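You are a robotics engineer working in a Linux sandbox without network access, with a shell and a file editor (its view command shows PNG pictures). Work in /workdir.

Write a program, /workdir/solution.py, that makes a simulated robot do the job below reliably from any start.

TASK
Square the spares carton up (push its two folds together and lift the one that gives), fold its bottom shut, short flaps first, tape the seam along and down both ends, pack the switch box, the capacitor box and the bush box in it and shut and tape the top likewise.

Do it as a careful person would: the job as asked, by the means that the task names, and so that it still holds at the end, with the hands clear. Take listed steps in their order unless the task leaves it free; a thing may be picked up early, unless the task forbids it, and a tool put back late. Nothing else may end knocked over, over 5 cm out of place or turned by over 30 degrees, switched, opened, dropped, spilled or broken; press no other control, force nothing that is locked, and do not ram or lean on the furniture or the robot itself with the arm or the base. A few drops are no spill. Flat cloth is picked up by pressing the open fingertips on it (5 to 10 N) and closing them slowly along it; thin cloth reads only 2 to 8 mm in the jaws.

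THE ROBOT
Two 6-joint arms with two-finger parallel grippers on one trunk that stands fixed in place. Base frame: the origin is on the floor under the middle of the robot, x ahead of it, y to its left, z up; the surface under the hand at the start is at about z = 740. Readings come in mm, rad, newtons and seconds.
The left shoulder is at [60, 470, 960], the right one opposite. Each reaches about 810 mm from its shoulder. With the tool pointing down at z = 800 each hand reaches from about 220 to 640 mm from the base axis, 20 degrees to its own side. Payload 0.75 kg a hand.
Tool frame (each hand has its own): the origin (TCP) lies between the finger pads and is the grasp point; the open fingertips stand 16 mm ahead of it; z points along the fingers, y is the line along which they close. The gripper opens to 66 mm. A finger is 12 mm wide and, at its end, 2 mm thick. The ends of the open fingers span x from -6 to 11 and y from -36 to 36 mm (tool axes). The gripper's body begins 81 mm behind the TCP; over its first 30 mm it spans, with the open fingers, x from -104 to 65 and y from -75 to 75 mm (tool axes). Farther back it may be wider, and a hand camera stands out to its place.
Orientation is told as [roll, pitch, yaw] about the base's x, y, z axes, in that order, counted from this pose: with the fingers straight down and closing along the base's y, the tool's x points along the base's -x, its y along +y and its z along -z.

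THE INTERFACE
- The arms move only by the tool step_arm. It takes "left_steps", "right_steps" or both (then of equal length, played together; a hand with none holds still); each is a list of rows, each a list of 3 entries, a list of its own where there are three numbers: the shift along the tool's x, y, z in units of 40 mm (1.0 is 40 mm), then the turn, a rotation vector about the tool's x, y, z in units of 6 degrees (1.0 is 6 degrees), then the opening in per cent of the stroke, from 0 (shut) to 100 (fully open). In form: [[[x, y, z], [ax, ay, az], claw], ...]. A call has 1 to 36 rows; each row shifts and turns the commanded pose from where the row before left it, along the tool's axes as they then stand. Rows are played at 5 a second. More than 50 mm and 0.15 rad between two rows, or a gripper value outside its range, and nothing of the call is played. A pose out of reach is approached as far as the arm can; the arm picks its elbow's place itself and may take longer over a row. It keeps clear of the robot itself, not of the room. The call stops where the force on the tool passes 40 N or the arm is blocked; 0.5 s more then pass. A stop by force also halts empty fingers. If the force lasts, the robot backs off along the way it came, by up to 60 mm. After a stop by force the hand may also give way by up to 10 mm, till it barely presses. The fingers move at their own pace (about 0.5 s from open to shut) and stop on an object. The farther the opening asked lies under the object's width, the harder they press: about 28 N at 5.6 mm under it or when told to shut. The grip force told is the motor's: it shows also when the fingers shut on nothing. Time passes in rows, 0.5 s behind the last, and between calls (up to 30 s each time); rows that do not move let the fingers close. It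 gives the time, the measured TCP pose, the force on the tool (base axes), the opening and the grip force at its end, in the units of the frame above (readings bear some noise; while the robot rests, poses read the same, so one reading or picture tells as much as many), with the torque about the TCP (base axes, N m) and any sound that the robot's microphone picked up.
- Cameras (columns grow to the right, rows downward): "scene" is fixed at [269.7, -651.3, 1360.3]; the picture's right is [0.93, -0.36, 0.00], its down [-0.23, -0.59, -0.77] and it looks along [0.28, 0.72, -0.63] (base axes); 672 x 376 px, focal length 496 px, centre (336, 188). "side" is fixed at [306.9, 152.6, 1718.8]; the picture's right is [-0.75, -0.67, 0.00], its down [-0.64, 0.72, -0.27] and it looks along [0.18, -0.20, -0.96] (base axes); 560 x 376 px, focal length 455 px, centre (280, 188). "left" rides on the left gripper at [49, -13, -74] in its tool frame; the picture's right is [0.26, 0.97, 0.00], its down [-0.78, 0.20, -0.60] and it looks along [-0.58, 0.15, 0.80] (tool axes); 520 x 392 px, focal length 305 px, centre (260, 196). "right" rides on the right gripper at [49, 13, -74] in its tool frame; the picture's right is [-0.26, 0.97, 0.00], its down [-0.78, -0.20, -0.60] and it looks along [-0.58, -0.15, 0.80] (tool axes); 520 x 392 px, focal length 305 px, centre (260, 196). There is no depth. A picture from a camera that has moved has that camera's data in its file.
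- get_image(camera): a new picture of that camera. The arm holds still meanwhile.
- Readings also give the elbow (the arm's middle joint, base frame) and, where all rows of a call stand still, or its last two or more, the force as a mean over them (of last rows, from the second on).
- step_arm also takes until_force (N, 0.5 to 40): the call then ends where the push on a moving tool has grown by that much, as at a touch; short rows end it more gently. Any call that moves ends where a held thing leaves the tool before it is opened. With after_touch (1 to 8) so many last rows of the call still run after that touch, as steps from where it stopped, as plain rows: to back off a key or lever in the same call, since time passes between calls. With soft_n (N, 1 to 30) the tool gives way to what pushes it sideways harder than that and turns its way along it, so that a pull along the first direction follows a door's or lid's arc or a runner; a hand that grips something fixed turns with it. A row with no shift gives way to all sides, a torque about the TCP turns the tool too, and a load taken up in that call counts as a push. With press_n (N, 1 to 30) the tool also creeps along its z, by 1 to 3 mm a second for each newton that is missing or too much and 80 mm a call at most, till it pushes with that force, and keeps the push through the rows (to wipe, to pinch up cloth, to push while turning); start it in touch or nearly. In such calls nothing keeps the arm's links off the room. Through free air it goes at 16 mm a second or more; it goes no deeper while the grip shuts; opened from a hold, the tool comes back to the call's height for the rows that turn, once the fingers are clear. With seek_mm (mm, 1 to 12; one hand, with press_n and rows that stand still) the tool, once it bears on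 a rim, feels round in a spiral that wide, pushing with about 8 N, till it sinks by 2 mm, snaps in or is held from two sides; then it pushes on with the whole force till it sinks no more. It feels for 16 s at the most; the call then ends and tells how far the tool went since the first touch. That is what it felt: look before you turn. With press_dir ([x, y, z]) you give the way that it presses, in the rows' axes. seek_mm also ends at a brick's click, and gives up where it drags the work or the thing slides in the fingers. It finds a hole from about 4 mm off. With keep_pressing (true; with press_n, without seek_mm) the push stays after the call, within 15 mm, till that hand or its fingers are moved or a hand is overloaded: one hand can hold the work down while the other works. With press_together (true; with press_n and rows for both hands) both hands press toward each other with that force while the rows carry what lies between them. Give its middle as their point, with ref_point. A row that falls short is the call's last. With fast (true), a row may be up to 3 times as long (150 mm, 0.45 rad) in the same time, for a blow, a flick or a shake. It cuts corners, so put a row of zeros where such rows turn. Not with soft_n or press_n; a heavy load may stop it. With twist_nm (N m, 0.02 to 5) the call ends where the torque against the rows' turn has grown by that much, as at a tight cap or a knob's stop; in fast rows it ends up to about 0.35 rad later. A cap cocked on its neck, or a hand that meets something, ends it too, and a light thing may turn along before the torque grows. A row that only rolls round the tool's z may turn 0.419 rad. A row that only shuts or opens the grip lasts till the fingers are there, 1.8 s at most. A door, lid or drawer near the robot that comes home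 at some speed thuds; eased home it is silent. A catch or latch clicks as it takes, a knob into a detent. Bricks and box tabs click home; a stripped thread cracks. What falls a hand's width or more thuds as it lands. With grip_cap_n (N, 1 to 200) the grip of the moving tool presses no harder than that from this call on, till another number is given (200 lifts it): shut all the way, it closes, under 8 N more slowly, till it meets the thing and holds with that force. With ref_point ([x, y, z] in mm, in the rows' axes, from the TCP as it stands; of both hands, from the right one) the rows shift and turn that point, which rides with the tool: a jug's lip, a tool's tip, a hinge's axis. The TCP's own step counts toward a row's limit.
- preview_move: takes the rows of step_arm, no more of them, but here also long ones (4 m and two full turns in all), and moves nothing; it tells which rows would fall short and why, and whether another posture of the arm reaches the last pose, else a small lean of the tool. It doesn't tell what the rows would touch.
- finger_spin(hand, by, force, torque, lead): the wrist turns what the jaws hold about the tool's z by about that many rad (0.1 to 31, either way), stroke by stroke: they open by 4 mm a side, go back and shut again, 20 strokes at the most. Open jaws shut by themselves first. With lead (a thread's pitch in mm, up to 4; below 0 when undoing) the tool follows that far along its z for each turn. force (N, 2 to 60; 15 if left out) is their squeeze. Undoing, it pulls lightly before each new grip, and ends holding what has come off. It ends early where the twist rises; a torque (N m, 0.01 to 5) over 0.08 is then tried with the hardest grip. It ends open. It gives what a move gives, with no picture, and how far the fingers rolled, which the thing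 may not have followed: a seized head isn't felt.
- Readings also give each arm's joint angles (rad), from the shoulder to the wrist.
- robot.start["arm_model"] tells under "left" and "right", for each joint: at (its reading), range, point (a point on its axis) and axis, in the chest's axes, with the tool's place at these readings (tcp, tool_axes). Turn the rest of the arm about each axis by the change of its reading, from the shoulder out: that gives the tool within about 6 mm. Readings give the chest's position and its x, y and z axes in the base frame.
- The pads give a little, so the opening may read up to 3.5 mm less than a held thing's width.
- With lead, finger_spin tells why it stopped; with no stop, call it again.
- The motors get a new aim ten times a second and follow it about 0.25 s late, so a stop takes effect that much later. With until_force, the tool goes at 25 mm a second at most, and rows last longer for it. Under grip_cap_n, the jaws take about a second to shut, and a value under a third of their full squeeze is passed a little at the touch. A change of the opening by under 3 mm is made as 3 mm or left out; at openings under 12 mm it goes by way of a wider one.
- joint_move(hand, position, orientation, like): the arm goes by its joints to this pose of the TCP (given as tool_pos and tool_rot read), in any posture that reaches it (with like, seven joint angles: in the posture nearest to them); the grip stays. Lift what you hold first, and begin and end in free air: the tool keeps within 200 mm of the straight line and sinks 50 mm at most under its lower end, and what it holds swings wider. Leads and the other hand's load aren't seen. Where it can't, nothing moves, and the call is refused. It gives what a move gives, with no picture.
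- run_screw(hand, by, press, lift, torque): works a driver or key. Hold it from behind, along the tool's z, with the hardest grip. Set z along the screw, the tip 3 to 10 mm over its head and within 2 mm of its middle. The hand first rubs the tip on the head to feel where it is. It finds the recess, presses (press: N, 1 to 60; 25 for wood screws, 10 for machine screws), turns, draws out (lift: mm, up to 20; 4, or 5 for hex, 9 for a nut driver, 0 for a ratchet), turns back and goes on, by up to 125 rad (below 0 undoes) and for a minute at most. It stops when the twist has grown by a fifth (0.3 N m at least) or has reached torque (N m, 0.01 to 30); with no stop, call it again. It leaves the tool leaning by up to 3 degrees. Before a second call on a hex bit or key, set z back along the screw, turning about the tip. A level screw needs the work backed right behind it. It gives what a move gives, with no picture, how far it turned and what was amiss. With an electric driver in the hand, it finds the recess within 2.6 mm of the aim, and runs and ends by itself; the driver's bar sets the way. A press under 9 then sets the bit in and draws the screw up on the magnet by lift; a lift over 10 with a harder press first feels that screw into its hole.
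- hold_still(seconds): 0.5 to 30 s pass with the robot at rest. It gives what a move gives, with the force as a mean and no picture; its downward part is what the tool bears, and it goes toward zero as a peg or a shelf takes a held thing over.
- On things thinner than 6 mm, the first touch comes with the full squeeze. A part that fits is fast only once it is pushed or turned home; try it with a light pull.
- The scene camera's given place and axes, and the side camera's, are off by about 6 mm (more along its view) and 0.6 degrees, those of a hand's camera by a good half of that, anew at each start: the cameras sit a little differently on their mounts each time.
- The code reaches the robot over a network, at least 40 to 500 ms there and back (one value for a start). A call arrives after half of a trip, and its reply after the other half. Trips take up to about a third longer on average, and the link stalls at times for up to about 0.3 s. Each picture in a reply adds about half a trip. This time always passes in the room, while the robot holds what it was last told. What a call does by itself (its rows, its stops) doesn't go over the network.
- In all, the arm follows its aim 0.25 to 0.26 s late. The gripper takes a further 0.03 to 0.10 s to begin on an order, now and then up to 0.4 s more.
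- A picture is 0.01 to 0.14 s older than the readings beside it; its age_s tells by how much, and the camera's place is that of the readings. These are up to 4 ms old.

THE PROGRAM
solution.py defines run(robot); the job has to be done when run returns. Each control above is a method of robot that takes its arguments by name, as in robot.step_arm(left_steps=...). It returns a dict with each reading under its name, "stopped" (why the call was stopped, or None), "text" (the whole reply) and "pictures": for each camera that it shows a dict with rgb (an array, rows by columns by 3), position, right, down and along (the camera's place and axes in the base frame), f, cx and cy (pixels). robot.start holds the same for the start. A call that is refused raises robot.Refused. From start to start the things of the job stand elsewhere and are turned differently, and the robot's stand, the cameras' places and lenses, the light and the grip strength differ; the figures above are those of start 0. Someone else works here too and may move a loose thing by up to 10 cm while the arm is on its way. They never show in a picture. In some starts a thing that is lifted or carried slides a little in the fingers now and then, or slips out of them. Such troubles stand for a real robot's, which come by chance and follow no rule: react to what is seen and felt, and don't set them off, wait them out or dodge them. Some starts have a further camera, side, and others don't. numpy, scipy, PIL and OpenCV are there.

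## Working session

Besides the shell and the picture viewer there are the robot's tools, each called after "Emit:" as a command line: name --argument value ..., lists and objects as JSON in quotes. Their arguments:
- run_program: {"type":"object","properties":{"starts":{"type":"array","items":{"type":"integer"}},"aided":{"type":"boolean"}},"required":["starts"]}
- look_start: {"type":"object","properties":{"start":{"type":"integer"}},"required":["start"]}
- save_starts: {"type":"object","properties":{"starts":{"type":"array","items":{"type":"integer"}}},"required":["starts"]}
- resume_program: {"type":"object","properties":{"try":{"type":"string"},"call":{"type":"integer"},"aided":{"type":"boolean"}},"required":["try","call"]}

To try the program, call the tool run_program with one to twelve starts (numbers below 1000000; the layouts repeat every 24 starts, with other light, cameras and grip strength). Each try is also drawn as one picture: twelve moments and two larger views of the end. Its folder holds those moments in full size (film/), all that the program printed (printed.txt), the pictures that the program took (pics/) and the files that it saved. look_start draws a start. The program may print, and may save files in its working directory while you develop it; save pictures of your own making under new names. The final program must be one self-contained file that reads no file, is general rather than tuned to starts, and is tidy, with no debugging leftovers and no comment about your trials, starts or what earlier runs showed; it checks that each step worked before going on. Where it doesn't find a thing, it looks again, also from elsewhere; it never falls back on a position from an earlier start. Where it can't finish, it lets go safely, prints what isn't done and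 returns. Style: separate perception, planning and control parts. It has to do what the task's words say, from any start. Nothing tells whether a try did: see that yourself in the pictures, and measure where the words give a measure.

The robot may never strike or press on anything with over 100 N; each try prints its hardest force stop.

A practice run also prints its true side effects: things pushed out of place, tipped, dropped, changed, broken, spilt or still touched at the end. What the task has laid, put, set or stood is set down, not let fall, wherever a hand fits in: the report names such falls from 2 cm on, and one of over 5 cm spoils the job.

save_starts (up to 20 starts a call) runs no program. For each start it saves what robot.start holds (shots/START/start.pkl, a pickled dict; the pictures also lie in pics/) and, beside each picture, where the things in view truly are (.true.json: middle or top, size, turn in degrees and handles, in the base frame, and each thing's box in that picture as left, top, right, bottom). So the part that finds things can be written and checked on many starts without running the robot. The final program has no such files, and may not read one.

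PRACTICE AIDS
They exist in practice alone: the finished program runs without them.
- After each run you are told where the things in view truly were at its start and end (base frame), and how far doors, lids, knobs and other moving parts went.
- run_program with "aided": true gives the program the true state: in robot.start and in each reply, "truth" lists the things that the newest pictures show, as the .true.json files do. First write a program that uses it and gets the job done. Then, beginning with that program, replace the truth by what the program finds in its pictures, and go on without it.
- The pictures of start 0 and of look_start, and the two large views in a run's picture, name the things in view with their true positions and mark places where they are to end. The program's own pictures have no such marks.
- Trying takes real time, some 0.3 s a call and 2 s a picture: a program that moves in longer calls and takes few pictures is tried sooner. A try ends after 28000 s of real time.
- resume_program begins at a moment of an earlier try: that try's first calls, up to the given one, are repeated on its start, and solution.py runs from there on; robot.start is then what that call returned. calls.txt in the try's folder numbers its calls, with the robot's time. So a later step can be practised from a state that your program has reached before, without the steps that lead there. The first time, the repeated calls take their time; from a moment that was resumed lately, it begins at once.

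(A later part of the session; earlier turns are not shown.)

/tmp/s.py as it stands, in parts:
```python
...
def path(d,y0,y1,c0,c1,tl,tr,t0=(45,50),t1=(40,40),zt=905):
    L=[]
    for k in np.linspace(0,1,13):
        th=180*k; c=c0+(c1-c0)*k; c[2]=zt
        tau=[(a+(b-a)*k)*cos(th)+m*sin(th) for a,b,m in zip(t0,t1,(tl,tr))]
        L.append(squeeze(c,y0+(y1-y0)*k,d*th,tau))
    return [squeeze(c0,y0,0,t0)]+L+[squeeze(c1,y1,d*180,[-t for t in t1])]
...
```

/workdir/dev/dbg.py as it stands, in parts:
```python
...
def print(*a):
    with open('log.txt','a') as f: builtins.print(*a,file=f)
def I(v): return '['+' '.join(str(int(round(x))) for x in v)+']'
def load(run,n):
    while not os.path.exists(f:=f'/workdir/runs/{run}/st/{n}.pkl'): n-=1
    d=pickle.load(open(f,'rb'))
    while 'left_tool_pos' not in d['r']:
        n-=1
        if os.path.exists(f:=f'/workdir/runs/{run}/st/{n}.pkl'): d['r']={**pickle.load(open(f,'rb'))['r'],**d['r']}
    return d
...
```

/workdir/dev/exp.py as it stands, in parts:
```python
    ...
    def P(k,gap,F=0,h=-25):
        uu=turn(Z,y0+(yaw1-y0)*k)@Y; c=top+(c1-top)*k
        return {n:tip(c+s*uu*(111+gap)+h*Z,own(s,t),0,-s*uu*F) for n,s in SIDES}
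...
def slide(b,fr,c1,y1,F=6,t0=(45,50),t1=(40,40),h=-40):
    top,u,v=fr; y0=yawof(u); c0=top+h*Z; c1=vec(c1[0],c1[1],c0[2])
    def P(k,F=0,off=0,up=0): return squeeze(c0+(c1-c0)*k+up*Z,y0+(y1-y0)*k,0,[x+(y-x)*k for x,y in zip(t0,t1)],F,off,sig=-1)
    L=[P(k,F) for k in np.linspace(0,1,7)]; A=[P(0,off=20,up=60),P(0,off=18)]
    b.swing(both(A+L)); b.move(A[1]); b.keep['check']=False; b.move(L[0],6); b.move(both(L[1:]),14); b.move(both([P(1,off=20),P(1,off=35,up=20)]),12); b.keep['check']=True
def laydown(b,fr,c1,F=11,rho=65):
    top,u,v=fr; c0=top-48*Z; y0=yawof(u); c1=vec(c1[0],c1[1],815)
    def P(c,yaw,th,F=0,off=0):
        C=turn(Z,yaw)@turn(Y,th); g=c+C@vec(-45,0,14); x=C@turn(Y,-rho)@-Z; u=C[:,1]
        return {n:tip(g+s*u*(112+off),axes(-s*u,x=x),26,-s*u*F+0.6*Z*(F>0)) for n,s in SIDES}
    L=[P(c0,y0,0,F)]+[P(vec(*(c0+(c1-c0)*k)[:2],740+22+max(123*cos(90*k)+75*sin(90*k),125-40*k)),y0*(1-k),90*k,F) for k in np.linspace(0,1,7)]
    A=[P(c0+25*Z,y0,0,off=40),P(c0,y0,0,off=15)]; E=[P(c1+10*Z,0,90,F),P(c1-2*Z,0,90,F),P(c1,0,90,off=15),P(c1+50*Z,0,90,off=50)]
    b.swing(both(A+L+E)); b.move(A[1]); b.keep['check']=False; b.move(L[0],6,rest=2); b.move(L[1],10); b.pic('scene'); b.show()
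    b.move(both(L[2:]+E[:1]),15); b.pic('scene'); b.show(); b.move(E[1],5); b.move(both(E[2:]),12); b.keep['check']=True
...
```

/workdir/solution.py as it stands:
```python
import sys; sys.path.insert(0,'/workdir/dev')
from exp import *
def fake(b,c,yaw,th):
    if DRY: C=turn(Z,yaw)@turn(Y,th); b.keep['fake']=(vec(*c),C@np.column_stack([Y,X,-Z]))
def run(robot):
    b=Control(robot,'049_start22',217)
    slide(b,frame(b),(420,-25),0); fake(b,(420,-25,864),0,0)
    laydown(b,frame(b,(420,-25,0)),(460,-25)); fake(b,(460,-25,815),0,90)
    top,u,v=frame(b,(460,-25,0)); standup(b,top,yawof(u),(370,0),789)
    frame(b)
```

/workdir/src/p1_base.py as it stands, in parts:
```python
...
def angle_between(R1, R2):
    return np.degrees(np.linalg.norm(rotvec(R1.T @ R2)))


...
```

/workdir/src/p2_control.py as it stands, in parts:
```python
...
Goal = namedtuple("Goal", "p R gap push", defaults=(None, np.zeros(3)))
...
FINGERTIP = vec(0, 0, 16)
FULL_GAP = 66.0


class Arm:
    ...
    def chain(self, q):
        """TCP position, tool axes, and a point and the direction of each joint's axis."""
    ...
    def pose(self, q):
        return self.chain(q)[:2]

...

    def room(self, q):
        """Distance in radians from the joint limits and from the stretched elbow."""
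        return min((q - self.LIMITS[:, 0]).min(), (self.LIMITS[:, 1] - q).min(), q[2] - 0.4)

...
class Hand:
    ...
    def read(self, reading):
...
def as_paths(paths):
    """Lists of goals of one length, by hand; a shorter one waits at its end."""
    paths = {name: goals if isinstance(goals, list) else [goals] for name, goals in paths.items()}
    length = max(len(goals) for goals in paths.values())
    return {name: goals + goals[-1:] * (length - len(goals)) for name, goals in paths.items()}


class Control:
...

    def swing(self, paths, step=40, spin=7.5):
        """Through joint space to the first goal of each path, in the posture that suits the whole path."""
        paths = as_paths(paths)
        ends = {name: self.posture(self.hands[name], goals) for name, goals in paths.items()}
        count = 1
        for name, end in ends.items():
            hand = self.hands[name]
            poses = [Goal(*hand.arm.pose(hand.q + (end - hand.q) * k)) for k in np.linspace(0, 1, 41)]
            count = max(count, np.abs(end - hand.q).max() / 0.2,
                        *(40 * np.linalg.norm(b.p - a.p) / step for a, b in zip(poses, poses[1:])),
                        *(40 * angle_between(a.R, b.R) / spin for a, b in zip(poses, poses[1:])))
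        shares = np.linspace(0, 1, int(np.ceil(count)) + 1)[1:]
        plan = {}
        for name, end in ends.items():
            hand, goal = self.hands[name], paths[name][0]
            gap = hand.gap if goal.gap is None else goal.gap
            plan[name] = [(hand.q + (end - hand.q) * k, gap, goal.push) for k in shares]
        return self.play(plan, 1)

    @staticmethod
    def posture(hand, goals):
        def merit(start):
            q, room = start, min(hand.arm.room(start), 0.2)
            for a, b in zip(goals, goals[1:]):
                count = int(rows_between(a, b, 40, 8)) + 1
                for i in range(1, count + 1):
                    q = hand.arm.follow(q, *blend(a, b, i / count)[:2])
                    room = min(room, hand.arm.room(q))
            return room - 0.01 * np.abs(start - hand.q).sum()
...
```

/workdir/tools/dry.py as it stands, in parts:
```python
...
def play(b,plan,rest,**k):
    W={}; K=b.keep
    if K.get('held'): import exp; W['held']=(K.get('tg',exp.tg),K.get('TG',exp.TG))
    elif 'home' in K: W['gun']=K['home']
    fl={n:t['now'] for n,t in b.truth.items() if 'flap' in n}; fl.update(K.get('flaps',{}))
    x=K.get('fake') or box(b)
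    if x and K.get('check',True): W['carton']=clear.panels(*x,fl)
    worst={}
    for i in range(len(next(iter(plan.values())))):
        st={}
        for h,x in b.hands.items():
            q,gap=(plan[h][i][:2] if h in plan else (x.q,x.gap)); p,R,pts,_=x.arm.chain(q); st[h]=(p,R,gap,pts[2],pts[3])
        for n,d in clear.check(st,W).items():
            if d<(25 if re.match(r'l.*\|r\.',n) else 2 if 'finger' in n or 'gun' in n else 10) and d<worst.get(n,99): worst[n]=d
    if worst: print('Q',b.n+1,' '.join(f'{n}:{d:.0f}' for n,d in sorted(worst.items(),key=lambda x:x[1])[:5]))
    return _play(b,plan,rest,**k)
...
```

```bash
cd /workdir; cat dev/flaps.py dev/tape.py | head -120; ls runs | tail -5; cat runs/008*/solution.py; cat runs/009*/solution.py; cat runs/010*/solution.py; cat runs/011*/solution.py
```

```text
from lib2 import *
H=(('left',1),('right',-1))
def frame(b,see=True):
    c,C=look(b)[:2] if see else box(b); u=unit(C[:,0]*A(1,1,0)); return A(c[0],c[1],c[2]+48),u,np.cross(u,Z)
PSI={1:0,-1:0}
def hand(u,s,t): return axes(-s*u*sd(t)-Z*cd(t),x=rot(Z,PSI[s])@(-s*u))
def longp(fr,s,a,r=60,F=0,du=5,t=18,claw=0,side=0,down=0):
    """F>0 pushes inward, F<0 outward"""
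    top,u,v=fr; n=-s*v*cd(a)-Z*sd(a); p=top+s*v*(73.5-r*sd(a))+Z*r*cd(a)+s*du*u-np.sign(F)*3*n
    f=n*F; f=f+(f@v)*u*du/(73.5-r*sd(a))*(a<40)*0.7
    return at(p+side*v,hand(u,s,t),claw=claw,F=f-down*Z)
def shortp(fr,s,a,r=54,F=0):
    top,u,v=fr; hinge=top-4*Z+s*u*108.5; n=-s*u*cd(a)-Z*sd(a)
    return at(hinge-s*u*r*sd(a)+Z*r*cd(a)-5*n,hand(u,s,20 if a<80 else 14),claw=0,F=n*F)
def both(b,W,i0=0,i1=None,**k): return b.mv(**{h:W[h][i0:i1] for h in W},**k)
def skew(fr,s,a,r=54,F=0,vt=28):
    top,u,v=fr; hinge=top-4*Z+s*u*108.5; n=-s*u*cd(a)-Z*sd(a)
    R=axes(-Z-s*u*np.tan(np.radians(15))+v*np.tan(np.radians(20)),x=-s*u*cd(50)-v*sd(50))
    return at(hinge-s*u*r*sd(a)+Z*r*cd(a)-4*n+vt*v,R,claw=0,F=n*F)
from geo import att
def tipat(p,R,w,side,F=(0,0,0)):
    """tip of the finger on the given side (a direction) at p, jaws w mm open"""
    sg=np.sign(R[:,1]@side); return (p-R@A(1,sg*(w/2+1),16),R,w/0.66,F)
def onshort(fr,s,a,r,vt,F=0):
    top,u,v=fr; n=-s*u*cd(a)-Z*sd(a); return top-4*Z+s*u*(108.5-r*sd(a))+Z*r*cd(a)-4*n+vt*v,n*F
def onlong(fr,s,a,r,du,F=0):
    top,u,v=fr; n=-s*v*cd(a)-Z*sd(a); return top+s*v*(73.5-r*sd(a))+Z*r*cd(a)+du*u-2*n,n*F
def preclose(b,fr):
    top,u,v=fr; W={'left':[],'right':[]}
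    RR=att(u,v,-36,0,0); RL=att(u,v,36,0,180)
    for a,r,F in [(5,112,0),(30,50,0),(70,36,1),(80,34,3),(100,32,6),(115,30,8)]:
        p,f=onshort(fr,-1,a,r,42,F); W['right'].append(tipat(p,RR,60,-v,f))
        p,f=onshort(fr,1,a,r,-15,F); W['left'].append(at(p,RL,claw=0,F=f))
    b.swing(**W); both(b,W,0,1,hold=2); both(b,W,1,2); both(b,W,2,mm=10,hold=1); b.pic('scene')
    p,f=onshort(fr,-1,115,30,42,11)
    S=[tipat(p,att(u,v,-36+11*k,-40*k,-50*k),60-15*k,-v,f+v*k) for k in (0.25,0.5,0.75,1)]
    b.mv(right=S,mm=10,deg=4,hold=1); b.pic('scene')
    R=S[-1][1]; tb=S[-1][0]+R@A(1,np.sign(R[:,1]@v)*23.5,16)-top; print('Q tipB',tb@u,tb@v,tb[2])
    S=[]
    for a,r,k in ((45,58,1),(55,60,0.8),(68,60,0.5),(80,60,0.2),(92,58,0)):
        p,f=onlong(fr,1,a,r,-50,1+a/20); S.append(tipat(p,att(u,v,-25,8-48*k,-50*k),45,v,f))
    b.mv(right=S[:2],mm=10,deg=4,hold=1)
    b.mv(right=S[2:],mm=10,deg=4,hold=1); b.pic('scene')
    p,f=onshort(fr,1,60,100,-15); b.mv(left=at(p,RL,claw=0),hold=1)
    p,f=onlong(fr,1,92,48,-50,10); b.mv(right=tipat(p,S[-1][1],0,v,f),hold=3)
    RL=att(u,v,25,0,180)
    S=[at(onlong(fr,-1,a,r,25)[0],RL,claw=0,F=onlong(fr,-1,a,r,25,F)[1]) for a,r,F in [(10,112,0),(-15,105,0),(-22,64,0),(0,62,2)]+[(a,60,2+a/25) for a in range(15,91,15)]+[(92,58,8)]]
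    b.mv(left=S[:3]); b.mv(left=S[3:],mm=10,hold=1); b.pic('scene')
    b.mv(**{h:(b.pose(h)[0]+80*Z,b.want[h][1]) for h,s in H},mm=15,hold=1)
def arc(fr,s,R,du,L):
    return [at(onlong(fr,s,a,r,du)[0],R,claw=0,F=onlong(fr,s,a,r,du,F)[1]) for a,r,F in L]
def handover(b,fr):
    top,u,v=fr; RL=att(u,v,30,0,180); RR=att(u,v,-30,0,0)
    P=lambda a,c,h:top+a*u+c*v+h*Z
    b.mv(left=[at(P(85,-15,85),RL,claw=0),at(P(25,50,85),RL,claw=0)])
    b.mv(left=arc(fr,1,RL,25,[(30,62,0),(43,62,2),(55,60,4)]),mm=10,hold=1); b.pic('scene')
    p,R=b.pose('right'); b.mv(right=(p-R[:,2]*110+10*Z,R),mm=12)
    b.mv(left=arc(fr,1,RL,25,[(68,60,5),(80,58,6),(92,55,13)]),mm=10,hold=1); b.pic('scene')
    b.mv(right=[at(P(-60,-70,115),RR,claw=0),at(P(-25,-98,100),RR,claw=0)])
    S=arc(fr,-1,RR,-25,[(-22,64,0),(0,62,2)]+[(a,60,4+a/50) for a in range(15,91,15)]+[(92,56,8)])
    b.mv(right=S[:1]); b.mv(right=S[1:],mm=10,hold=1); b.pic('scene'); b.call('hold_still',seconds=8)
    b.mv(**{h:(b.pose(h)[0]+90*Z,b.want[h][1]) for h,s in H},mm=15,hold=1)
def longs(b,fr):
    top,u,v=fr; R={'left':att(u,v,40,-6,180),'right':att(u,v,-30,0,0)}
    L=[(-9,105,0),(-17,66,0),(0,62,2),(12,62,5),(24,62,6),(36,62,7),(48,62,7),(60,60,7),(75,56,7),(92,50,9)]
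    W={h:arc(fr,s,R[h],12*s,L) for h,s in H}
    b.swing(**W); both(b,W,1,2); both(b,W,2,5,mm=8,hold=1); b.pic('scene')
    for i in range(5,8): both(b,W,i,i+1,mm=6,hold=2)
    b.pic('scene')
    both(b,W,8,mm=8,hold=1); b.pic('scene'); b.call('hold_still',seconds=10)
    b.mv(**{h:(b.pose(h)[0]+90*Z,b.want[h][1]) for h,s in H},mm=15,hold=1)
from flaps import *
def own(s,t): return axes(A(0,-s*sd(t),-cd(t)),x=s*Y)
def turn(b,fr,c1,yaw1,F=6,t=35):
    top,u,v=fr; y0=np.degrees(np.arctan2(-u[0],u[1])); c1=A(c1[0],c1[1],top[2])
    def P(k,gap,F=0,h=-25):
        uu=rot(Z,y0+(yaw1-y0)*k)@Y; c=top+(c1-top)*k
        return {n:at(c+s*uu*(111+gap)+h*Z,own(s,t),claw=0,F=-s*uu*F) for n,s in H}
    b.swing(**P(0,30,h=80)); b.mv(**P(0,25)); b.mv(**P(0,0,F),mm=8,hold=1)
    b.mv(**path([P(k,0,F) for k in np.linspace(0,1,9)]),mm=10,hold=1)
    b.mv(**path([P(1,25),P(1,35,h=90)]),mm=15)
BETA=56; TG=axes(A(cd(BETA),0,-sd(BETA)),y=Y); tg=A(-203,33.5,-10)
class Grip:
    def __init__(s): s.T,s.t=TG,tg
    def tool(s,o,G,claw=None,F=(0,0,0)): return (o+G@s.t,G@s.T,claw,F)
    def measure(s,b):
        p,R=b.pose('right'); x=gun(b,R@s.T.T)
        if x: s.t=x[1].T@(p-x[0])
def use(d,phi):
    gx=-d*sd(phi)-Z*cd(phi); gy=-d*cd(phi)+Z*sd(phi); return np.column_stack([gx,gy,np.cross(gx,gy)])
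def take(b):
    g=Grip(); t=b.truth['red tape gun']; o,G=gun_pose(t,rot(Z,t['yaw'])); G=rot(Z,t['yaw']); o[2]=769
    b.swing(right=g.tool(o+110*Z,G)); b.mv(right=g.tool(o+30*Z,G,75),hold=1); b.mv(right=g.tool(o,G),hold=1,mm=10)
    b.mv(right=g.tool(o,G,0),hold=3)
    b.mv(right=[g.tool(o+A(-45,0,3),G),g.tool(o+A(-45,0,90),G,F=4*Z),g.tool(o+A(-45,0,180),G,F=4*Z)],mm=12,hold=1); b.pic('scene'); g.measure(b)
    return g
def roller(fr,g,a,h,phi,Fu=0,Fz=0):
    top,u,v=fr; return g.tool(top+a*u+h*Z,use(u,phi),0,Fu*u+(Fz+4)*Z)
def hold(fr,a,h,F=0,lean=35):
    top,u,v=fr; return at(top+a*u+h*Z,att(u,v,lean,0,0),claw=100,F=-F*Z)
047_start22
048_start22
049_start22
050_start22
051_start22
import sys; sys.path.insert(0,'/workdir/dev')
from lib import *
def run(robot):
    b=Bot(robot)
    RL=lambda t:axes(A(0,-sd(t),-cd(t)),x=Y)
    RR=lambda t:axes(A(0,sd(t),-cd(t)),x=-Y)
    b.mv(left=at([452,170,850],RL(20)),right=at([452,-255,850],RR(10)),mm=40,deg=8)
    b.mv(left=at([452,160,770],RL(20)),right=at([452,-250,770],RR(10)))
    b.mv(left=at([452,160,740],RL(20)),right=at([452,-250,738],RR(10)),hold=2)
    def two(yl,pr,F,tl=20,tr=10,**k):
        pl=A(452,yl,743); pr=A(452,*pr); u=unit(pl-pr)*F
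        b.mv(left=at(pl,RL(tl),F=-u*A(1,1,0)-2*Z),right=at(pr,RR(tr),F=u),hold=2,**k)
    two(146,(-236,740),8,mm=5)
    two(100,(-274,820),10,mm=8)
    for F in (14,17,20,23,26):
        two(100,(-274,820),F,mm=4)
        if b.truth['left wall']['now']>10: break
    else: return
    b.pic('scene')
    def sq(a,F=2,yl=60):
        two(yl+6,(yl-226-150*cd(a),735+150*sd(a)),F,tl=20+max(0,a-30)*0.5,tr=0,mm=10,deg=4)
    for a in (60,75,90): sq(a)
    b.pic('scene')
    for a in (75,60,45,90,105,120): sq(a)
    b.pic('scene')
    for a in (105,90,75,60,45): sq(a)
    b.pic('scene')
import sys; sys.path.insert(0,'/workdir/dev')
from lib import *
def run(robot):
    b=Bot(robot,'/workdir/runs/008_start22/st/5.pkl'); b.want=dict(b.cmd)
    RL=lambda t:axes(A(0,-sd(t),-cd(t)),x=Y)
    RR=lambda t:axes(A(0,sd(t),-cd(t)),x=-Y)
    def two(yl,pr,F,tl=20,tr=10,**k):
        pl=A(452,yl,743); pr=A(452,*pr); u=unit(pl-pr)*F
        b.mv(left=at(pl,RL(tl),F=-u*A(1,1,0)-2*Z),right=at(pr,RR(tr),F=u),hold=2,**k)
    b.pic('right','left')
    for tl,tr in ((20,10),(10,0),(5,-10),(5,-20),(20,-20),(35,-20),(35,0),(35,20),(35,40),(10,40)):
        print(tl,tr)
        two(100,(-274,820),20,tl,tr,mm=6,deg=3)
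        if b.truth['left wall']['now']>10: break
    else: return
    b.pic('scene')
    def sq(a,F=2,yl=60):
        two(yl+6,(yl-226-150*cd(a),735+150*sd(a)),F,tl=20+max(0,a-30)*0.5,tr=0,mm=10,deg=4)
    for a in (60,75,90): sq(a)
    b.pic('scene')
    for a in (75,60,45,90,105,120): sq(a)
    b.pic('scene')
    for a in (105,90,75,60,45): sq(a)
    b.pic('scene')
import sys; sys.path.insert(0,'/workdir/dev')
from lib import *
def run(robot):
    b=Bot(robot,'/workdir/runs/009_start22/st/31.pkl'); b.want=dict(b.cmd)
    RL=lambda t:axes(A(0,-sd(t),-cd(t)),x=Y)
    RR=lambda t:axes(A(0,sd(t),-cd(t)),x=-Y)
    def sq(As,F=1,yl=58):
        L=[at(A(452,yl+6,742),RL(20+min(44,max(0,a-60)*0.7)),F=-2*Z) for a in As]
        R=[at(A(452,yl-226-150*cd(a),735+150*sd(a)),RR(0),F=F*Y) for a in As]
        b.mv(left=L,right=R,hold=2,mm=12,deg=4)
    sq([35]);sq([25]);sq([15])
    b.call('hold_still',seconds=5); b.note(b.r); b.show([])
    sq([30,45,60,75,90])
    b.call('hold_still',seconds=20); b.note(b.r); b.show([])
    sq([75]);sq([60]);sq([45]);sq([30]);sq([15])
    sq([30,45,60,75,90,105,120,132]); b.pic('scene')
    b.call('hold_still',seconds=20); b.note(b.r); b.show([])
    sq([120,105,90]);sq([75]);sq([60]);sq([45]);sq([30])
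    b.call('hold_still',seconds=5); b.note(b.r); b.show([])
import sys; sys.path.insert(0,'/workdir/dev')
from lib import *
def run(robot):
    b=Bot(robot,'/workdir/runs/010_start22/st/51.pkl'); b.want=dict(b.cmd)
    RL=lambda t:axes(A(0,-sd(t),-cd(t)),x=Y)
    RR=lambda t:axes(A(0,sd(t),-cd(t)),x=-Y)
    def wait(t): b.call('hold_still',seconds=t); b.note(b.r); b.show([])
    b.pic('scene')
    b.mv(left=at(A(452,100,760),RL(30)),right=at(A(452,-280,850),RR(0)))
    wait(2);wait(10)
    b.mv(left=at(A(452,64,742),RL(50),F=-2*Z))
    def sq(As,F=1,yl=50):
        L=[at(A(452,yl+8,742),RL(45+min(19,max(0,a-90)*0.7)),F=-2*Z) for a in As]
        R=[at(A(452,yl-226-150*cd(a),735+150*sd(a)),RR(0),F=F*Y) for a in As]
        b.mv(left=L,right=R,hold=2,mm=12,deg=4)
    def free():
        b.mv(left=at(A(452,90,760),RL(40)),right=at(A(452,-300,870),RR(0))); wait(5)
    sq([45,60,75,90]); wait(10); sq([75,60,45]); free()
    sq([45,60,75,90,105,120,134]); sq([120,105,90,75,60,45]); free()
    b.pic('scene')
```

View /workdir/start0/pics/000_scene.png

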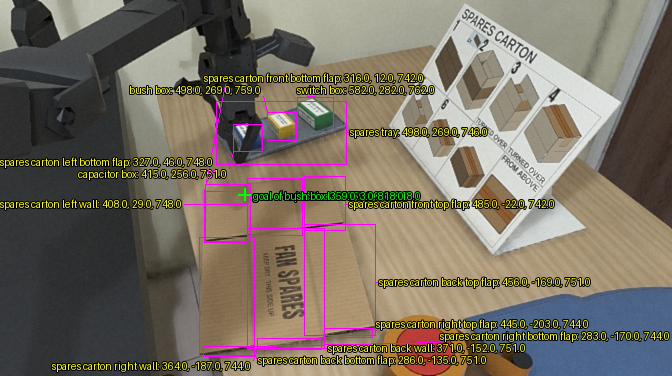

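```bash
cd /workdir; python - <<'E'
s=open('dev/exp.py').read()
s=s.replace("E=[P(c1+10*Z,0,90,F),P(c1-2*Z,0,90,F),P(c1,0,90,off=15),P(c1+50*Z,0,90,off=50)]","E=[P(c1+10*Z,0,90,F),P(c1-2*Z,0,90,F),P(c1,0,90,off=15),P(c1+70*Z,0,90,off=40),P(c1+150*Z-40*X,0,90,off=30)]")
open('dev/exp.py','w').write(s)
E
python tools/dry.py 049_start22 217
```

```text
#219 #220 #221 #222 #223 #224 #226 #227 #228 #229 #230 #231 #232 #233 #234 #235 #237 
Q 238 l.finger|front top flap:-1 r.finger|right top flap:-1 l.finger|left wall:-1 r.finger|right wall:-1 l.finger|left top flap:-1
#238 #239 #242 #243 #244 #245 #246 #247 #249 took 60
```

```bash
cd /workdir; cat >> tools/dry.py <<'E'
E
python - <<'E'
s=open('/workdir/tools/dry.py').read()
s=s.replace("    if worst: print('Q'","    if os.environ.get('TR')==str(b.n+1):\n        for i in range(len(next(iter(plan.values())))): builtins.print(*[(h,I(b.hands[h].arm.pose(plan[h][i][0])[0]),plan[h][i][0]) for h in plan])\n    if worst: print('Q'")
open('/workdir/tools/dry.py','w').write(s)
E
TR=238 python tools/dry.py 049_start22 217
```

```text
('left', '[433 114 989]', array([ 0.4,  0.4,  1.9, -1.3, -1.2,  1.3])) ('right', '[433 -163 989]', array([ 0.3,  0.4,  2. , -1.4, -1.3,  1.3]))
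('left', '[430 98 969]', array([ 0.5,  0.4,  1.9, -1.3, -1. ,  1.4])) ('right', '[430 -145 967]', array([ 0.3,  0.4,  2. , -1.4, -1.1,  1.4]))
('left', '[427 84 949]', array([ 0.5,  0.4,  1.9, -1.4, -0.9,  1.4])) ('right', '[426 -131 947]', array([ 0.4,  0.4,  2. , -1.4, -1. ,  1.4]))
('left', '[424 73 931]', array([ 0.6,  0.4,  1.9, -1.4, -0.8,  1.5])) ('right', '[422 -119 927]', array([ 0.5,  0.4,  2. , -1.4, -0.9,  1.5]))
('left', '[420 65 914]', array([ 0.6,  0.4,  1.9, -1.4, -0.7,  1.5])) ('right', '[417 -110 910]', array([ 0.5,  0.4,  2. , -1.4, -0.7,  1.5]))
('left', '[415 59 898]', array([ 0.7,  0.4,  1.9, -1.4, -0.5,  1.6])) ('right', '[412 -103 893]', array([ 0.6,  0.4,  2. , -1.5, -0.6,  1.6]))
('left', '[411 54 885]', array([ 0.7,  0.4,  1.9, -1.4, -0.4,  1.6])) ('right', '[407 -99 879]', array([ 0.6,  0.4,  2. , -1.5, -0.5,  1.7]))
('left', '[407 52 875]', array([ 0.8,  0.4,  1.9, -1.4, -0.3,  1.7])) ('right', '[402 -97 868]', array([ 0.7,  0.4,  2. , -1.5, -0.3,  1.7]))
('left', '[402 51 866]', array([ 0.8,  0.4,  1.9, -1.4, -0.1,  1.7])) ('right', '[397 -97 859]', array([ 0.8,  0.4,  2. , -1.5, -0.2,  1.8]))
('left', '[397 51 861]', array([ 0.9,  0.4,  1.9, -1.4,  0. ,  1.8])) ('right', '[391 -98 853]', array([ 0.8,  0.4,  2. , -1.5, -0. ,  1.8]))
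('left', '[393 53 858]', array([ 0.9,  0.4,  1.9, -1.4,  0.1,  1.9])) ('right', '[386 -100 850]', array([ 0.9,  0.4,  2.1, -1.5,  0.1,  1.9]))
('left', '[387 55 858]', array([ 1. ,  0.4,  1.9, -1.4,  0.3,  1.9])) ('right', '[381 -103 850]', array([ 0.9,  0.3,  2.1, -1.5,  0.2,  2. ]))
('left', '[381 58 861]', array([ 1.1,  0.4,  1.9, -1.5,  0.4,  2. ])) ('right', '[375 -107 853]', array([ 1. ,  0.3,  2.1, -1.5,  0.4,  2. ]))
('left', '[375 61 867]', array([ 1.1,  0.4,  1.9, -1.5,  0.5,  2. ])) ('right', '[369 -110 859]', array([ 1.1,  0.3,  2.1, -1.5,  0.5,  2.1]))
('left', '[367 64 875]', array([ 1.2,  0.4,  1.9, -1.5,  0.7,  2.1])) ('right', '[362 -114 868]', array([ 1.1,  0.3,  2.1, -1.5,  0.6,  2.1]))
('left', '[358 68 886]', array([ 1.2,  0.4,  1.9, -1.5,  0.8,  2.1])) ('right', '[354 -118 880]', array([ 1.2,  0.3,  2.1, -1.5,  0.8,  2.2]))
('left', '[348 71 899]', array([ 1.3,  0.4,  1.9, -1.5,  0.9,  2.2])) ('right', '[345 -122 894]', array([ 1.2,  0.3,  2.1, -1.5,  0.9,  2.3]))
('left', '[336 75 914]', array([ 1.3,  0.4,  1.9, -1.5,  1.1,  2.2])) ('right', '[334 -126 911]', array([ 1.3,  0.3,  2.1, -1.5,  1. ,  2.3]))
('left', '[322 79 931]', array([ 1.4,  0.4,  1.9, -1.5,  1.2,  2.3])) ('right', '[321 -130 929]', array([ 1.4,  0.3,  2.1, -1.5,  1.2,  2.4]))
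('left', '[306 83 949]', array([ 1.4,  0.4,  1.9, -1.5,  1.3,  2.4])) ('right', '[306 -133 949]', array([ 1.4,  0.3,  2.1, -1.6,  1.3,  2.5]))
#219 #220 #221 #222 #223 #224 #226 #227 #228 #229 #230 #231 #232 #233 #234 #235 #237 
Q 238 l.finger|front top flap:-1 r.finger|right top flap:-1 l.finger|left wall:-1 r.finger|right wall:-1 l.finger|left top flap:-1
#238 #239 #242 #243 #244 #245 #246 #247 #249 took 60
```

```bash
cd /workdir; python - <<'E'
s=open('src/p2_control.py').read()
a=s.index("    def swing(self"); b=s.index("    @staticmethod\n    def posture")
s=s[:a]+'''    def swing(self, paths, arch=0, step=40, spin=7.5):
        """To the first goal of each path, in the posture that suits the whole path."""
        paths = as_paths(paths)
        ways = {}
        for name, goals in paths.items():
            hand = self.hands[name]
            ways[name] = hand.arm.way(hand.q, self.posture(hand, goals), arch)
        effort = np.zeros(WAY_POINTS - 1)
        for name, way in ways.items():
            poses = [Goal(*self.hands[name].arm.pose(q)) for q in way]
            effort = np.max([effort, np.abs(np.diff(way, axis=0)).max(axis=1) / 0.2,
                             [np.linalg.norm(b.p - a.p) / step for a, b in zip(poses, poses[1:])],
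                             [angle_between(a.R, b.R) / spin for a, b in zip(poses, poses[1:])]], axis=0)
        spent = np.r_[0, np.cumsum(effort + 1e-6)]
        marks = np.linspace(0, spent[-1], int(np.ceil(spent[-1])) + 1)[1:]
        plan = {}
        for name, way in ways.items():
            goal = paths[name][0]
            gap = self.hands[name].gap if goal.gap is None else goal.gap
            plan[name] = [(q, gap, goal.push) for q in np.transpose([np.interp(marks, spent, joint) for joint in way.T])]
        return self.play(plan, 1)

'''+s[b:]
s=s.replace('''    def room(self, q):''','''    def way(self, start, end, arch):
        """Joint angles from start to end: the wrist turns evenly, the TCP goes straight or over an arch."""
        first, last = self.pose(start)[0], self.pose(end)[0]
        way = []
        for k in np.linspace(0, 1, WAY_POINTS):
            even = start + (end - start) * k
            q, aim = even.copy(), first + (last - first) * k + arch * np.sin(np.pi * k) * Z
            for _ in range(5):
                at, _, points, directions = self.chain(q)
                J = np.cross(directions, at - points)[:3].T
                q[:3] += np.linalg.solve(J.T @ J + 900 * np.eye(3), J.T @ (aim - at) - 900 * (q - even)[:3])
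                q[2] = max(q[2], 0.45)
            way.append(q)
        return np.array(way)

    def room(self, q):''')
s=s.replace("FULL_GAP = 66.0\n","FULL_GAP = 66.0\nWAY_POINTS = 31\n")
open('src/p2_control.py','w').write(s)
E
TR=238 python tools/dry.py 049_start22 217 | cut -c1-170 | tail -22
```

```text
('left', '[428 130 1007]', array([ 0.4,  0.3,  1.9, -1.3, -1.2,  1.3])) ('right', '[428 -180 1007]', array([ 0.3,  0.3,  2. , -1.4, -1.3,  1.3]))
('left', '[421 127 1003]', array([ 0.4,  0.3,  2. , -1.4, -1. ,  1.4])) ('right', '[421 -177 1003]', array([ 0.3,  0.2,  2.1, -1.4, -1.1,  1.4]))
('left', '[413 124 999]', array([ 0.5,  0.2,  2. , -1.4, -0.9,  1.4])) ('right', '[414 -174 999]', array([ 0.3,  0.1,  2.1, -1.4, -1. ,  1.4]))
('left', '[405 120 995]', array([ 0.5,  0.1,  2.1, -1.4, -0.7,  1.5])) ('right', '[405 -170 995]', array([ 0.4,  0.1,  2.2, -1.4, -0.8,  1.5]))
('left', '[396 117 991]', array([ 0.6,  0.1,  2.1, -1.4, -0.5,  1.6])) ('right', '[396 -167 991]', array([ 0.5, -0. ,  2.2, -1.5, -0.6,  1.6]))
('left', '[387 113 986]', array([ 0.7,  0. ,  2.1, -1.4, -0.3,  1.7])) ('right', '[387 -163 986]', array([ 0.6, -0.1,  2.2, -1.5, -0.4,  1.7]))
('left', '[378 109 982]', array([ 0.8,  0. ,  2.1, -1.4, -0.1,  1.7])) ('right', '[378 -159 981]', array([ 0.7, -0.1,  2.3, -1.5, -0.2,  1.8]))
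('left', '[369 106 977]', array([ 0.9,  0. ,  2.1, -1.4,  0.1,  1.8])) ('right', '[369 -156 977]', array([ 0.8, -0.1,  2.3, -1.5,  0. ,  1.9]))
('left', '[359 102 973]', array([ 1. ,  0. ,  2.1, -1.4,  0.3,  1.9])) ('right', '[359 -152 973]', array([ 0.9, -0.1,  2.3, -1.5,  0.2,  2. ]))
('left', '[350 99 968]', array([ 1.1,  0.1,  2.1, -1.5,  0.5,  2. ])) ('right', '[350 -149 968]', array([ 1. , -0.1,  2.3, -1.5,  0.4,  2. ]))
('left', '[341 95 964]', array([ 1.2,  0.1,  2.1, -1.5,  0.6,  2.1])) ('right', '[341 -145 964]', array([ 1.1, -0. ,  2.3, -1.5,  0.6,  2.1]))
('left', '[331 92 959]', array([ 1.3,  0.2,  2.1, -1.5,  0.8,  2.1])) ('right', '[331 -142 959]', array([ 1.2,  0.1,  2.2, -1.5,  0.8,  2.2]))
('left', '[322 89 955]', array([ 1.3,  0.3,  2. , -1.5,  1. ,  2.2])) ('right', '[323 -139 955]', array([ 1.3,  0.1,  2.2, -1.5,  1. ,  2.3]))
('left', '[314 86 952]', array([ 1.4,  0.3,  2. , -1.5,  1.2,  2.3])) ('right', '[314 -136 952]', array([ 1.4,  0.2,  2.2, -1.5,  1.2,  2.4]))
('left', '[306 83 949]', array([ 1.4,  0.4,  1.9, -1.5,  1.3,  2.4])) ('right', '[306 -134 949]', array([ 1.4,  0.3,  2.1, -1.6,  1.3,  2.5]))
#219 
Q 220 r.d405|front bottom flap:-1 r.d405|front wall:-1 r.d405|right bottom flap:-1
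#220 #221 #222 #223 #224 #226 #227 #228 #229 #230 #231 #232 #233 #234 #235 #237 #238 #239 #242 #243 #244 #245 #246 #247 #249 took 55
```

```bash
cd /workdir; sed -i 's/b.swing(both(A+L)); b.move(A\[1\]); b.keep/b.swing(both(A+L),100); b.move(A[1]); b.keep/' dev/exp.py; python tools/dry.py 049_start22 217 | cut -c1-170
```

```text
#219 #220 #221 #222 #223 #224 #226 #227 #228 #229 #230 #231 #232 #233 #234 #235 #237 #238 #239 #242 #243 #244 #245 #246 #247 #249 took 55
```

Emit:
resume_program --try "049_start22" --call 217 --aided true

```text
start 22: the program ran to its end; ended at 644 s after 32 calls; force stops 0; side effects: work shorts was pushed out of place; picture: runs/052_start22/film.png
truly, at the start (base frame, mm): spares carton middle [452.0, 30.0, 742.0], turned -90.0 degrees; switch box middle [537.0, 285.0, 762.0], turned -87.0 degrees; spares carton inside top [410.0, 30.0, 818.0], turned -90.0 degrees; capacitor box middle [367.0, 285.0, 761.0], turned -93.0 degrees; bush box middle [452.0, 285.0, 759.0], turned -90.0 degrees; spares tray middle [452.0, 285.0, 746.0], turned -90.0 degrees; spares carton back bottom flap middle [366.0, -120.0, 751.0], turned to 0.0 degrees (shut 90.0, open 0.0); spares carton front bottom flap middle [366.0, 30.0, 742.0], turned to 0.0 degrees (shut 90.0, open 0.0); spares carton left bottom flap middle [370.0, 65.0, 748.0], turned to 0.0 degrees (shut 90.0, open 0.0); spares carton back wall middle [452.0, -120.0, 751.0], turned to 178.0 degrees (shut 90.0, open 0.0); spares carton left wall middle [452.0, 65.0, 748.0], turned to 2.0 degrees (shut 90.0, open 0.0); spares carton back top flap middle [539.0, -120.0, 751.0], turned to 0.0 degrees (shut 90.0, open 0.0); spares carton front top flap middle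 [539.0, 30.0, 742.0], turned to 0.0 degrees (shut 90.0, open 0.0); spares carton left top flap middle [535.0, 65.0, 748.0], turned to 0.0 degrees (shut 90.0, open 0.0); leaflet middle [742.0, -45.0, 873.0], turned -90.0 degrees; red tape gun middle [472.0, -375.0, 769.0], turned 0.0 degrees
truly, at the end (base frame, mm): spares carton middle [453.0, -14.0, 790.0], turned -92.0 degrees; switch box middle [537.0, 285.0, 762.0], turned -87.0 degrees; spares carton inside top [376.0, -11.0, 748.0], turned -92.0 degrees; capacitor box middle [367.0, 285.0, 761.0], turned -93.0 degrees; bush box middle [452.0, 285.0, 759.0], turned -90.0 degrees; spares carton left top flap middle [380.0, 98.0, 872.0], turned to -1.4 degrees (shut 90.0, open 0.0); spares carton right top flap middle [372.0, -125.0, 872.0], turned to 1.0 degrees (shut 90.0, open 0.0); spares carton front top flap middle [451.0, -14.0, 876.0], turned to 2.2 degrees (shut 90.0, open 0.0); spares carton back top flap middle [300.0, -15.0, 876.0], turned to 1.3 degrees (shut 90.0, open 0.0); spares carton left wall middle [380.0, 97.0, 790.0], turned to 87.5 degrees (shut 90.0, open 0.0); spares carton right wall middle [372.0, -126.0, 790.0], turned to 87.5 degrees (shut 90.0, open 0.0); spares carton left bottom flap middle [381.0, 59.0, 746.0], turned to 89.8 degrees (shut 90.0, open 0.0); spares carton right bottom flap middle [372.0, -88.0, 746.0], turned to 89.8 degrees (shut 90.0, open 0.0); spares carton back wall middle [299.0, -15.0, 790.0], turned to 92.5 degrees (shut 90.0, open 0.0); spares carton front bottom flap middle [415.0, -13.0, 742.0], turned to 89.9 degrees (shut 90.0, open 0.0); spares carton back bottom flap middle [338.0, -16.0, 742.0], turned to 90.1 degrees (shut 90.0, open 0.0)
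truly, parts that move: spares carton back bottom flap turns from 90 (shut) to 0 (open) degrees: 0 at the start, 0 to 90.3 on the way, 90.1 at the end; spares carton front bottom flap turns from 90 (shut) to 0 (open) degrees: 0 at the start, 0 to 90 on the way, 89.9 at the end; spares carton left bottom flap turns from 90 (shut) to 0 (open) degrees: 0 at the start, 0 to 90 on the way, 89.8 at the end; spares carton back wall turns from 90 (shut) to 0 (open) degrees: 178 at the start, 92.5 to 178 on the way, 92.5 at the end; spares carton left wall turns from 90 (shut) to 0 (open) degrees: 2 at the start, 2 to 87.5 on the way, 87.5 at the end; spares carton back top flap turns from 90 (shut) to 0 (open) degrees: 0 at the start, -0.2 to 2 on the way, 1.3 at the end; spares carton front top flap turns from 90 (shut) to 0 (open) degrees: 0 at the start, 0 to 2.3 on the way, 2.2 at the end; spares carton left top flap turns from 90 (shut) to 0 (open) degrees: 0 at the start, -1.6 to 3.4 on the way, -1.4 at the end
```

```bash
cd /workdir; cat runs/052_start22/log.txt | cut -c1-220
```

```text
#219 585s || [387 -120 864] y55 w[1 1 -100] a87 B[90 90 90 90] T[- 1 - 0]
#220 591s |l [271 -37 942] e[1 1 -1] F[-1 4 0] |r [503 -202 948] e[0 0 3] F[-3 -1 -1] || [386 -120 864] y55 w[0 0 -100] a87 B[90 90 90 90] T[- 1 -0 0]
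#221 592s |l [270 -40 884] e[-1 -1 1] F[0 0 2] |r [502 -203 884] e[1 -2 0] F[2 0 -1] || [386 -120 864] y55 w[0 0 -100] a87 B[90 90 90 90] T[- 1 -0 0]
#222 594s |l [287 -48 883] e[1 1 0] F[-8 6 1] |r [486 -189 884] e[-1 2 0] F[12 -1 -1] || [387 -114 864] y58 w[0 0 -100] a87 B[90 90 90 90] T[- 1 -0 0]
#223 598s |l [423 101 882] e[3 2 0] F[-3 8 0] |r [425 -156 883] e[5 -7 1] F[4 -6 -2] || [389 -27 864] y3 w[1 0 -100] a87 B[90 90 90 90] T[- 1 -0 0]
#224 600s |l [420 134 901] e[0 -1 -1] F[2 -2 -2] |r [418 -185 903] e[-2 -1 1] F[3 1 -2] || [389 -27 864] y3 w[1 0 -100] a87 B[90 90 90 90] T[- 1 -0 0]
#226 600s || [388 -26 864] y3 w[0 0 -100] a87 B[90 90 90 90] T[- 1 -0 -]
#227 606s |l [335 139 903] e[0 0 0] F[-2 0 2] |r [351 -196 905] e[-1 0 2] F[-1 0 2] || [388 -26 864] y3 w[0 0 -100] a87 B[90 90 90 90] T[- 1 -0 -]
#228 607s |l [337 115 878] e[1 0 0] F[-2 1 2] |r [351 -172 881] e[0 -1 3] F[-2 0 2] || [388 -26 864] y3 w[0 0 -100] a87 B[90 90 90 90] T[- 1 -0 -]
#229 609s |l [337 102 879] e[1 3 1] F[-5 18 4] |r [357 -162 881] e[7 -5 3] F[1 -17 2] || [396 -26 864] y5 w[0 0 -100] a87 B[90 90 90 90] T[- 2 -0 -]
#230 610s |l [338 102 899] e[1 2 -2] F[0 14 -4] |r [357 -163 903] e[7 -6 2] F[5 -14 -3] || [397 -27 885] y5 w[0 -1 -100] a87 B[90 90 90 90] T[- 1 -0 -]
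#231 610s || [397 -27 885] y5 w[0 -1 -100] a87 B[90 90 90 90] T[- 1 -0 -]
#232 615s |l [487 113 876] e[13 10 6] F[-2 16 4] |r [476 -157 880] e[2 -4 10] F[-5 -14 8] || [457 -25 819] y6 w[-99 -10 -1] a88 B[90 90 90 90] T[- 1 -0 -]
#233 615s || [456 -25 819] y6 w[-99 -10 0] a88 B[90 90 90 90] T[2 1 -0 -]
#234 617s |l [489 114 874] e[15 11 16] F[-4 18 10] |r [477 -157 879] e[3 -4 21] F[-8 -19 15] || [458 -25 819] y6 w[-100 -10 1] a88 B[90 90 90 90] T[2 1 -0 -]
#235 622s |l [435 133 1010] e[1 0 0] F[4 -1 -2] |r [433 -184 1011] e[-1 -1 1] F[3 1 -2] || [453 -26 819] y6 w[-100 -10 0] a87 B[90 90 90 90] T[2 1 -0 -]
#237 622s || [453 -26 819] y6 w[-99 -10 0] a87 B[90 90 90 -] T[2 1 -0 0]
#238 627s |l [289 64 948] e[0 -2 0] F[1 3 2] |r [311 -149 948] e[0 0 0] F[0 -3 2] || [453 -26 819] y6 w[-99 -10 0] a87 B[90 90 90 -] T[2 1 -0 0]
#239 630s |l [353 73 845] e[0 0 0] F[-1 3 2] |r [373 -143 846] e[-1 0 1] F[-1 -2 1] || [453 -26 819] y6 w[-99 -10 0] a87 B[90 90 90 -] T[2 1 -0 0]
#242 632s |l [360 81 845] e[8 8 0] F[-2 6 2] o3 |r [382 -154 846] e[8 -11 1] F[-1 -6 3] o3 || [462 -30 819] y6 w[-99 -11 -1] a88 B[90 90 90 90] T[2 1 1 3]
#243 637s |l [402 111 917] e[2 3 1] F[-4 6 0] o2 |r [401 -112 918] e[1 -3 2] F[-4 -5 -1] o2 || [376 -10 821] y-2 w[-1 8 100] a88 B[90 90 90 90] T[2 1 3 -1]
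#244 637s || [375 -10 821] y-1 w[-1 8 100] a88 B[90 90 90 90] T[2 1 3 -1]
#245 640s |l [404 106 894] e[4 -2 17] F[1 -1 19] o2 |r [404 -118 880] e[4 -10 3] F[-1 -4 4] o2 || [376 -14 791] y-1 w[0 1 100] a88 B[90 90 90 90] T[2 1 -2 4]
#246 641s |l [402 110 878] e[2 1 -1] F[0 2 0] |r [401 -112 878] e[1 -4 -1] F[-1 -1 0] || [376 -14 790] y-1 w[0 0 100] a88 B[90 90 90 90] T[2 1 -1 1]
#247 643s |l [402 110 962] e[2 1 -2] F[0 0 -2] |r [403 -112 964] e[3 -3 0] F[1 0 -2] || [376 -14 790] y-1 w[0 0 100] a88 B[90 90 90 90] T[2 1 -1 1]
#249 643s || [376 -14 790] y-1 w[0 0 100] a88 B[90 90 90 90] T[2 1 -1 1]
```

View /workdir/runs/052_start22/film.png

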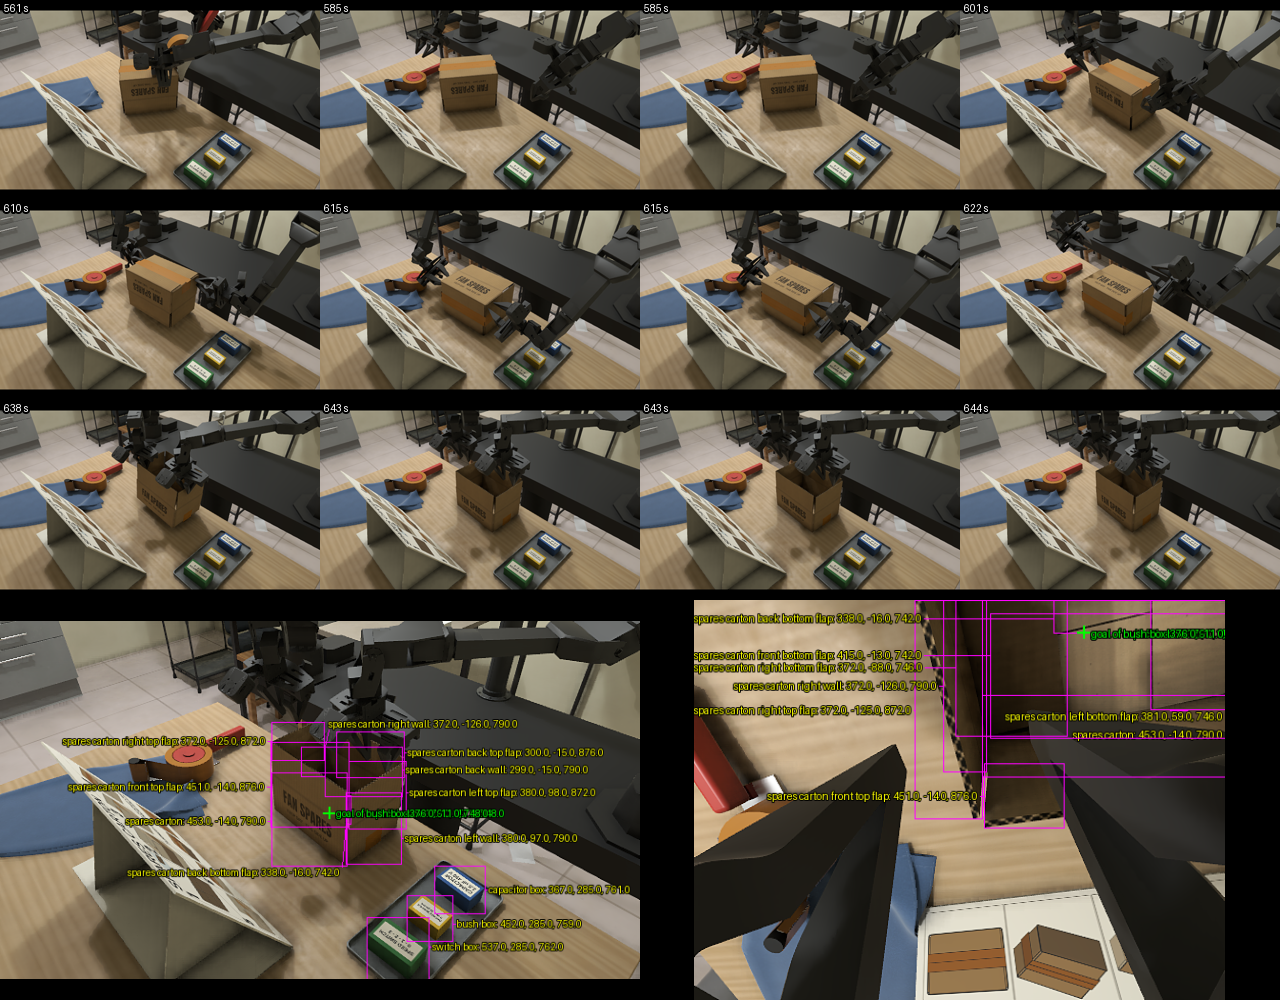

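```bash
cd /workdir; python - <<'E'
import json,glob,pickle
for s in range(24):
    T={}
    for f in glob.glob(f'shots/{s}/pics/*.true.json'): T.update({t['name']:t for t in json.load(open(f))['things']})
    st=pickle.load(open(f'shots/{s}/start.pkl','rb'))
    g=lambda k:(f"{T[k]['centre'][0]:.0f},{T[k]['centre'][1]:.0f},{T[k]['yaw']:.0f}" if k in T else '-')
    print(s,'|',*[g(k).ljust(14) for k in ('capacitor box','bush box','switch box','red tape gun','leaflet','spares carton')],[int(x) for x in st['pictures']['scene']['position']],'side' in st['pictures'],'shorts' if any('shorts' in k for k in T) else '')
print(T.keys())
E
```

```text
0 | 415,256,-85    498,269,-81    582,282,-78    -              -              401,-5,-101    [269, -651, 1360] True 
1 | 361,242,-76    442,267,-73    524,292,-69    435,-321,13    -              402,4,-81      [1027, -72, 1416] True 
2 | 357,250,-79    439,272,-75    522,293,-72    -              -              448,25,-98     [283, -633, 1351] True 
3 | 405,278,-101   490,267,-98    574,256,-94    452,-335,6     -              493,34,-85     [42, 404, 1516] True 
4 | 357,240,-72    435,272,-68    514,303,-65    -              -              -              [211, -555, 1445] True 
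5 | 356,304,-104   439,288,-101   523,272,-97    462,-311,-11   -              414,57,-71     [1021, 137, 1497] True 
6 | 398,249,-86    483,260,-82    567,272,-79    436,-309,13    -              471,52,-89     [311, -420, 1541] True 
7 | 377,298,-105   460,281,-102   544,264,-98    445,-343,3     -              437,4,-108     [152, 460, 1577] True 
8 | 398,294,-107   481,274,-104   563,254,-100   -              -              -              [265, -613, 1369] True 
9 | 376,304,-104   459,289,-100   543,274,-97    -              -              405,38,-68     [592, -569, 1396] True 
10 | 355,282,-108   437,260,-105   519,239,-101   437,-330,-11   -              412,7,-77      [-144, -393, 1839] True 
11 | 344,226,-91    429,230,-88    514,233,-84    -              -              437,-16,-78    [237, -628, 1400] True 
12 | 352,266,-90    437,271,-87    522,276,-83    436,-342,3     769,-49,-75    -              [58, 387, 1618] True 
13 | 370,292,-103   454,277,-100   538,262,-97    -              -              477,3,-87      [364, -440, 1570] True 
14 | 385,328,-116   463,295,-113   542,263,-109   -              -              423,14,-104    [893, 417, 1478] True 
15 | 418,289,-103   501,274,-100   585,260,-97    -              -              413,21,-98     [63, -865, 1595] True 
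16 | 350,247,-91    435,252,-87    520,256,-84    -              -              495,0,-96      [119, -516, 1446] True 
17 | 343,247,-89    428,254,-85    513,260,-82    427,-307,-4    -              445,20,-78     [1077, 175, 1351] True 
18 | 364,336,-108   447,315,-105   529,293,-101   433,-399,2     706,-72,-98    -              [593, -505, 1501] True 
19 | 369,286,-90    454,291,-87    539,296,-83    -              -              432,49,-113    [281, -774, 1739] True 
20 | 350,283,-91    435,287,-87    520,290,-84    460,-305,14    -              -              [-80, -384, 1842] True 
21 | 367,285,-93    452,285,-90    537,285,-87    -              742,-45,-90    452,30,-90     [18, 426, 1521] True 
22 | 367,285,-93    452,285,-90    537,285,-87    472,-375,0     742,-45,-90    452,30,-90     [893, 496, 1379] True 
23 | 367,285,-93    452,285,-90    537,285,-87    -              -              452,30,-90     [300, -612, 1376] True 
dict_keys(['spares carton', 'switch box', 'spares carton inside', 'capacitor box', 'bush box', 'spares carton back bottom flap', 'spares carton right bottom flap', 'spares carton back wall', 'spares carton front bottom flap', 'spares carton right wall', 'spares carton left bottom flap', 'spares carton left wall', 'spares carton back top flap', 'spares carton right top flap', 'spares tray', 'spares carton front top flap'])
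```

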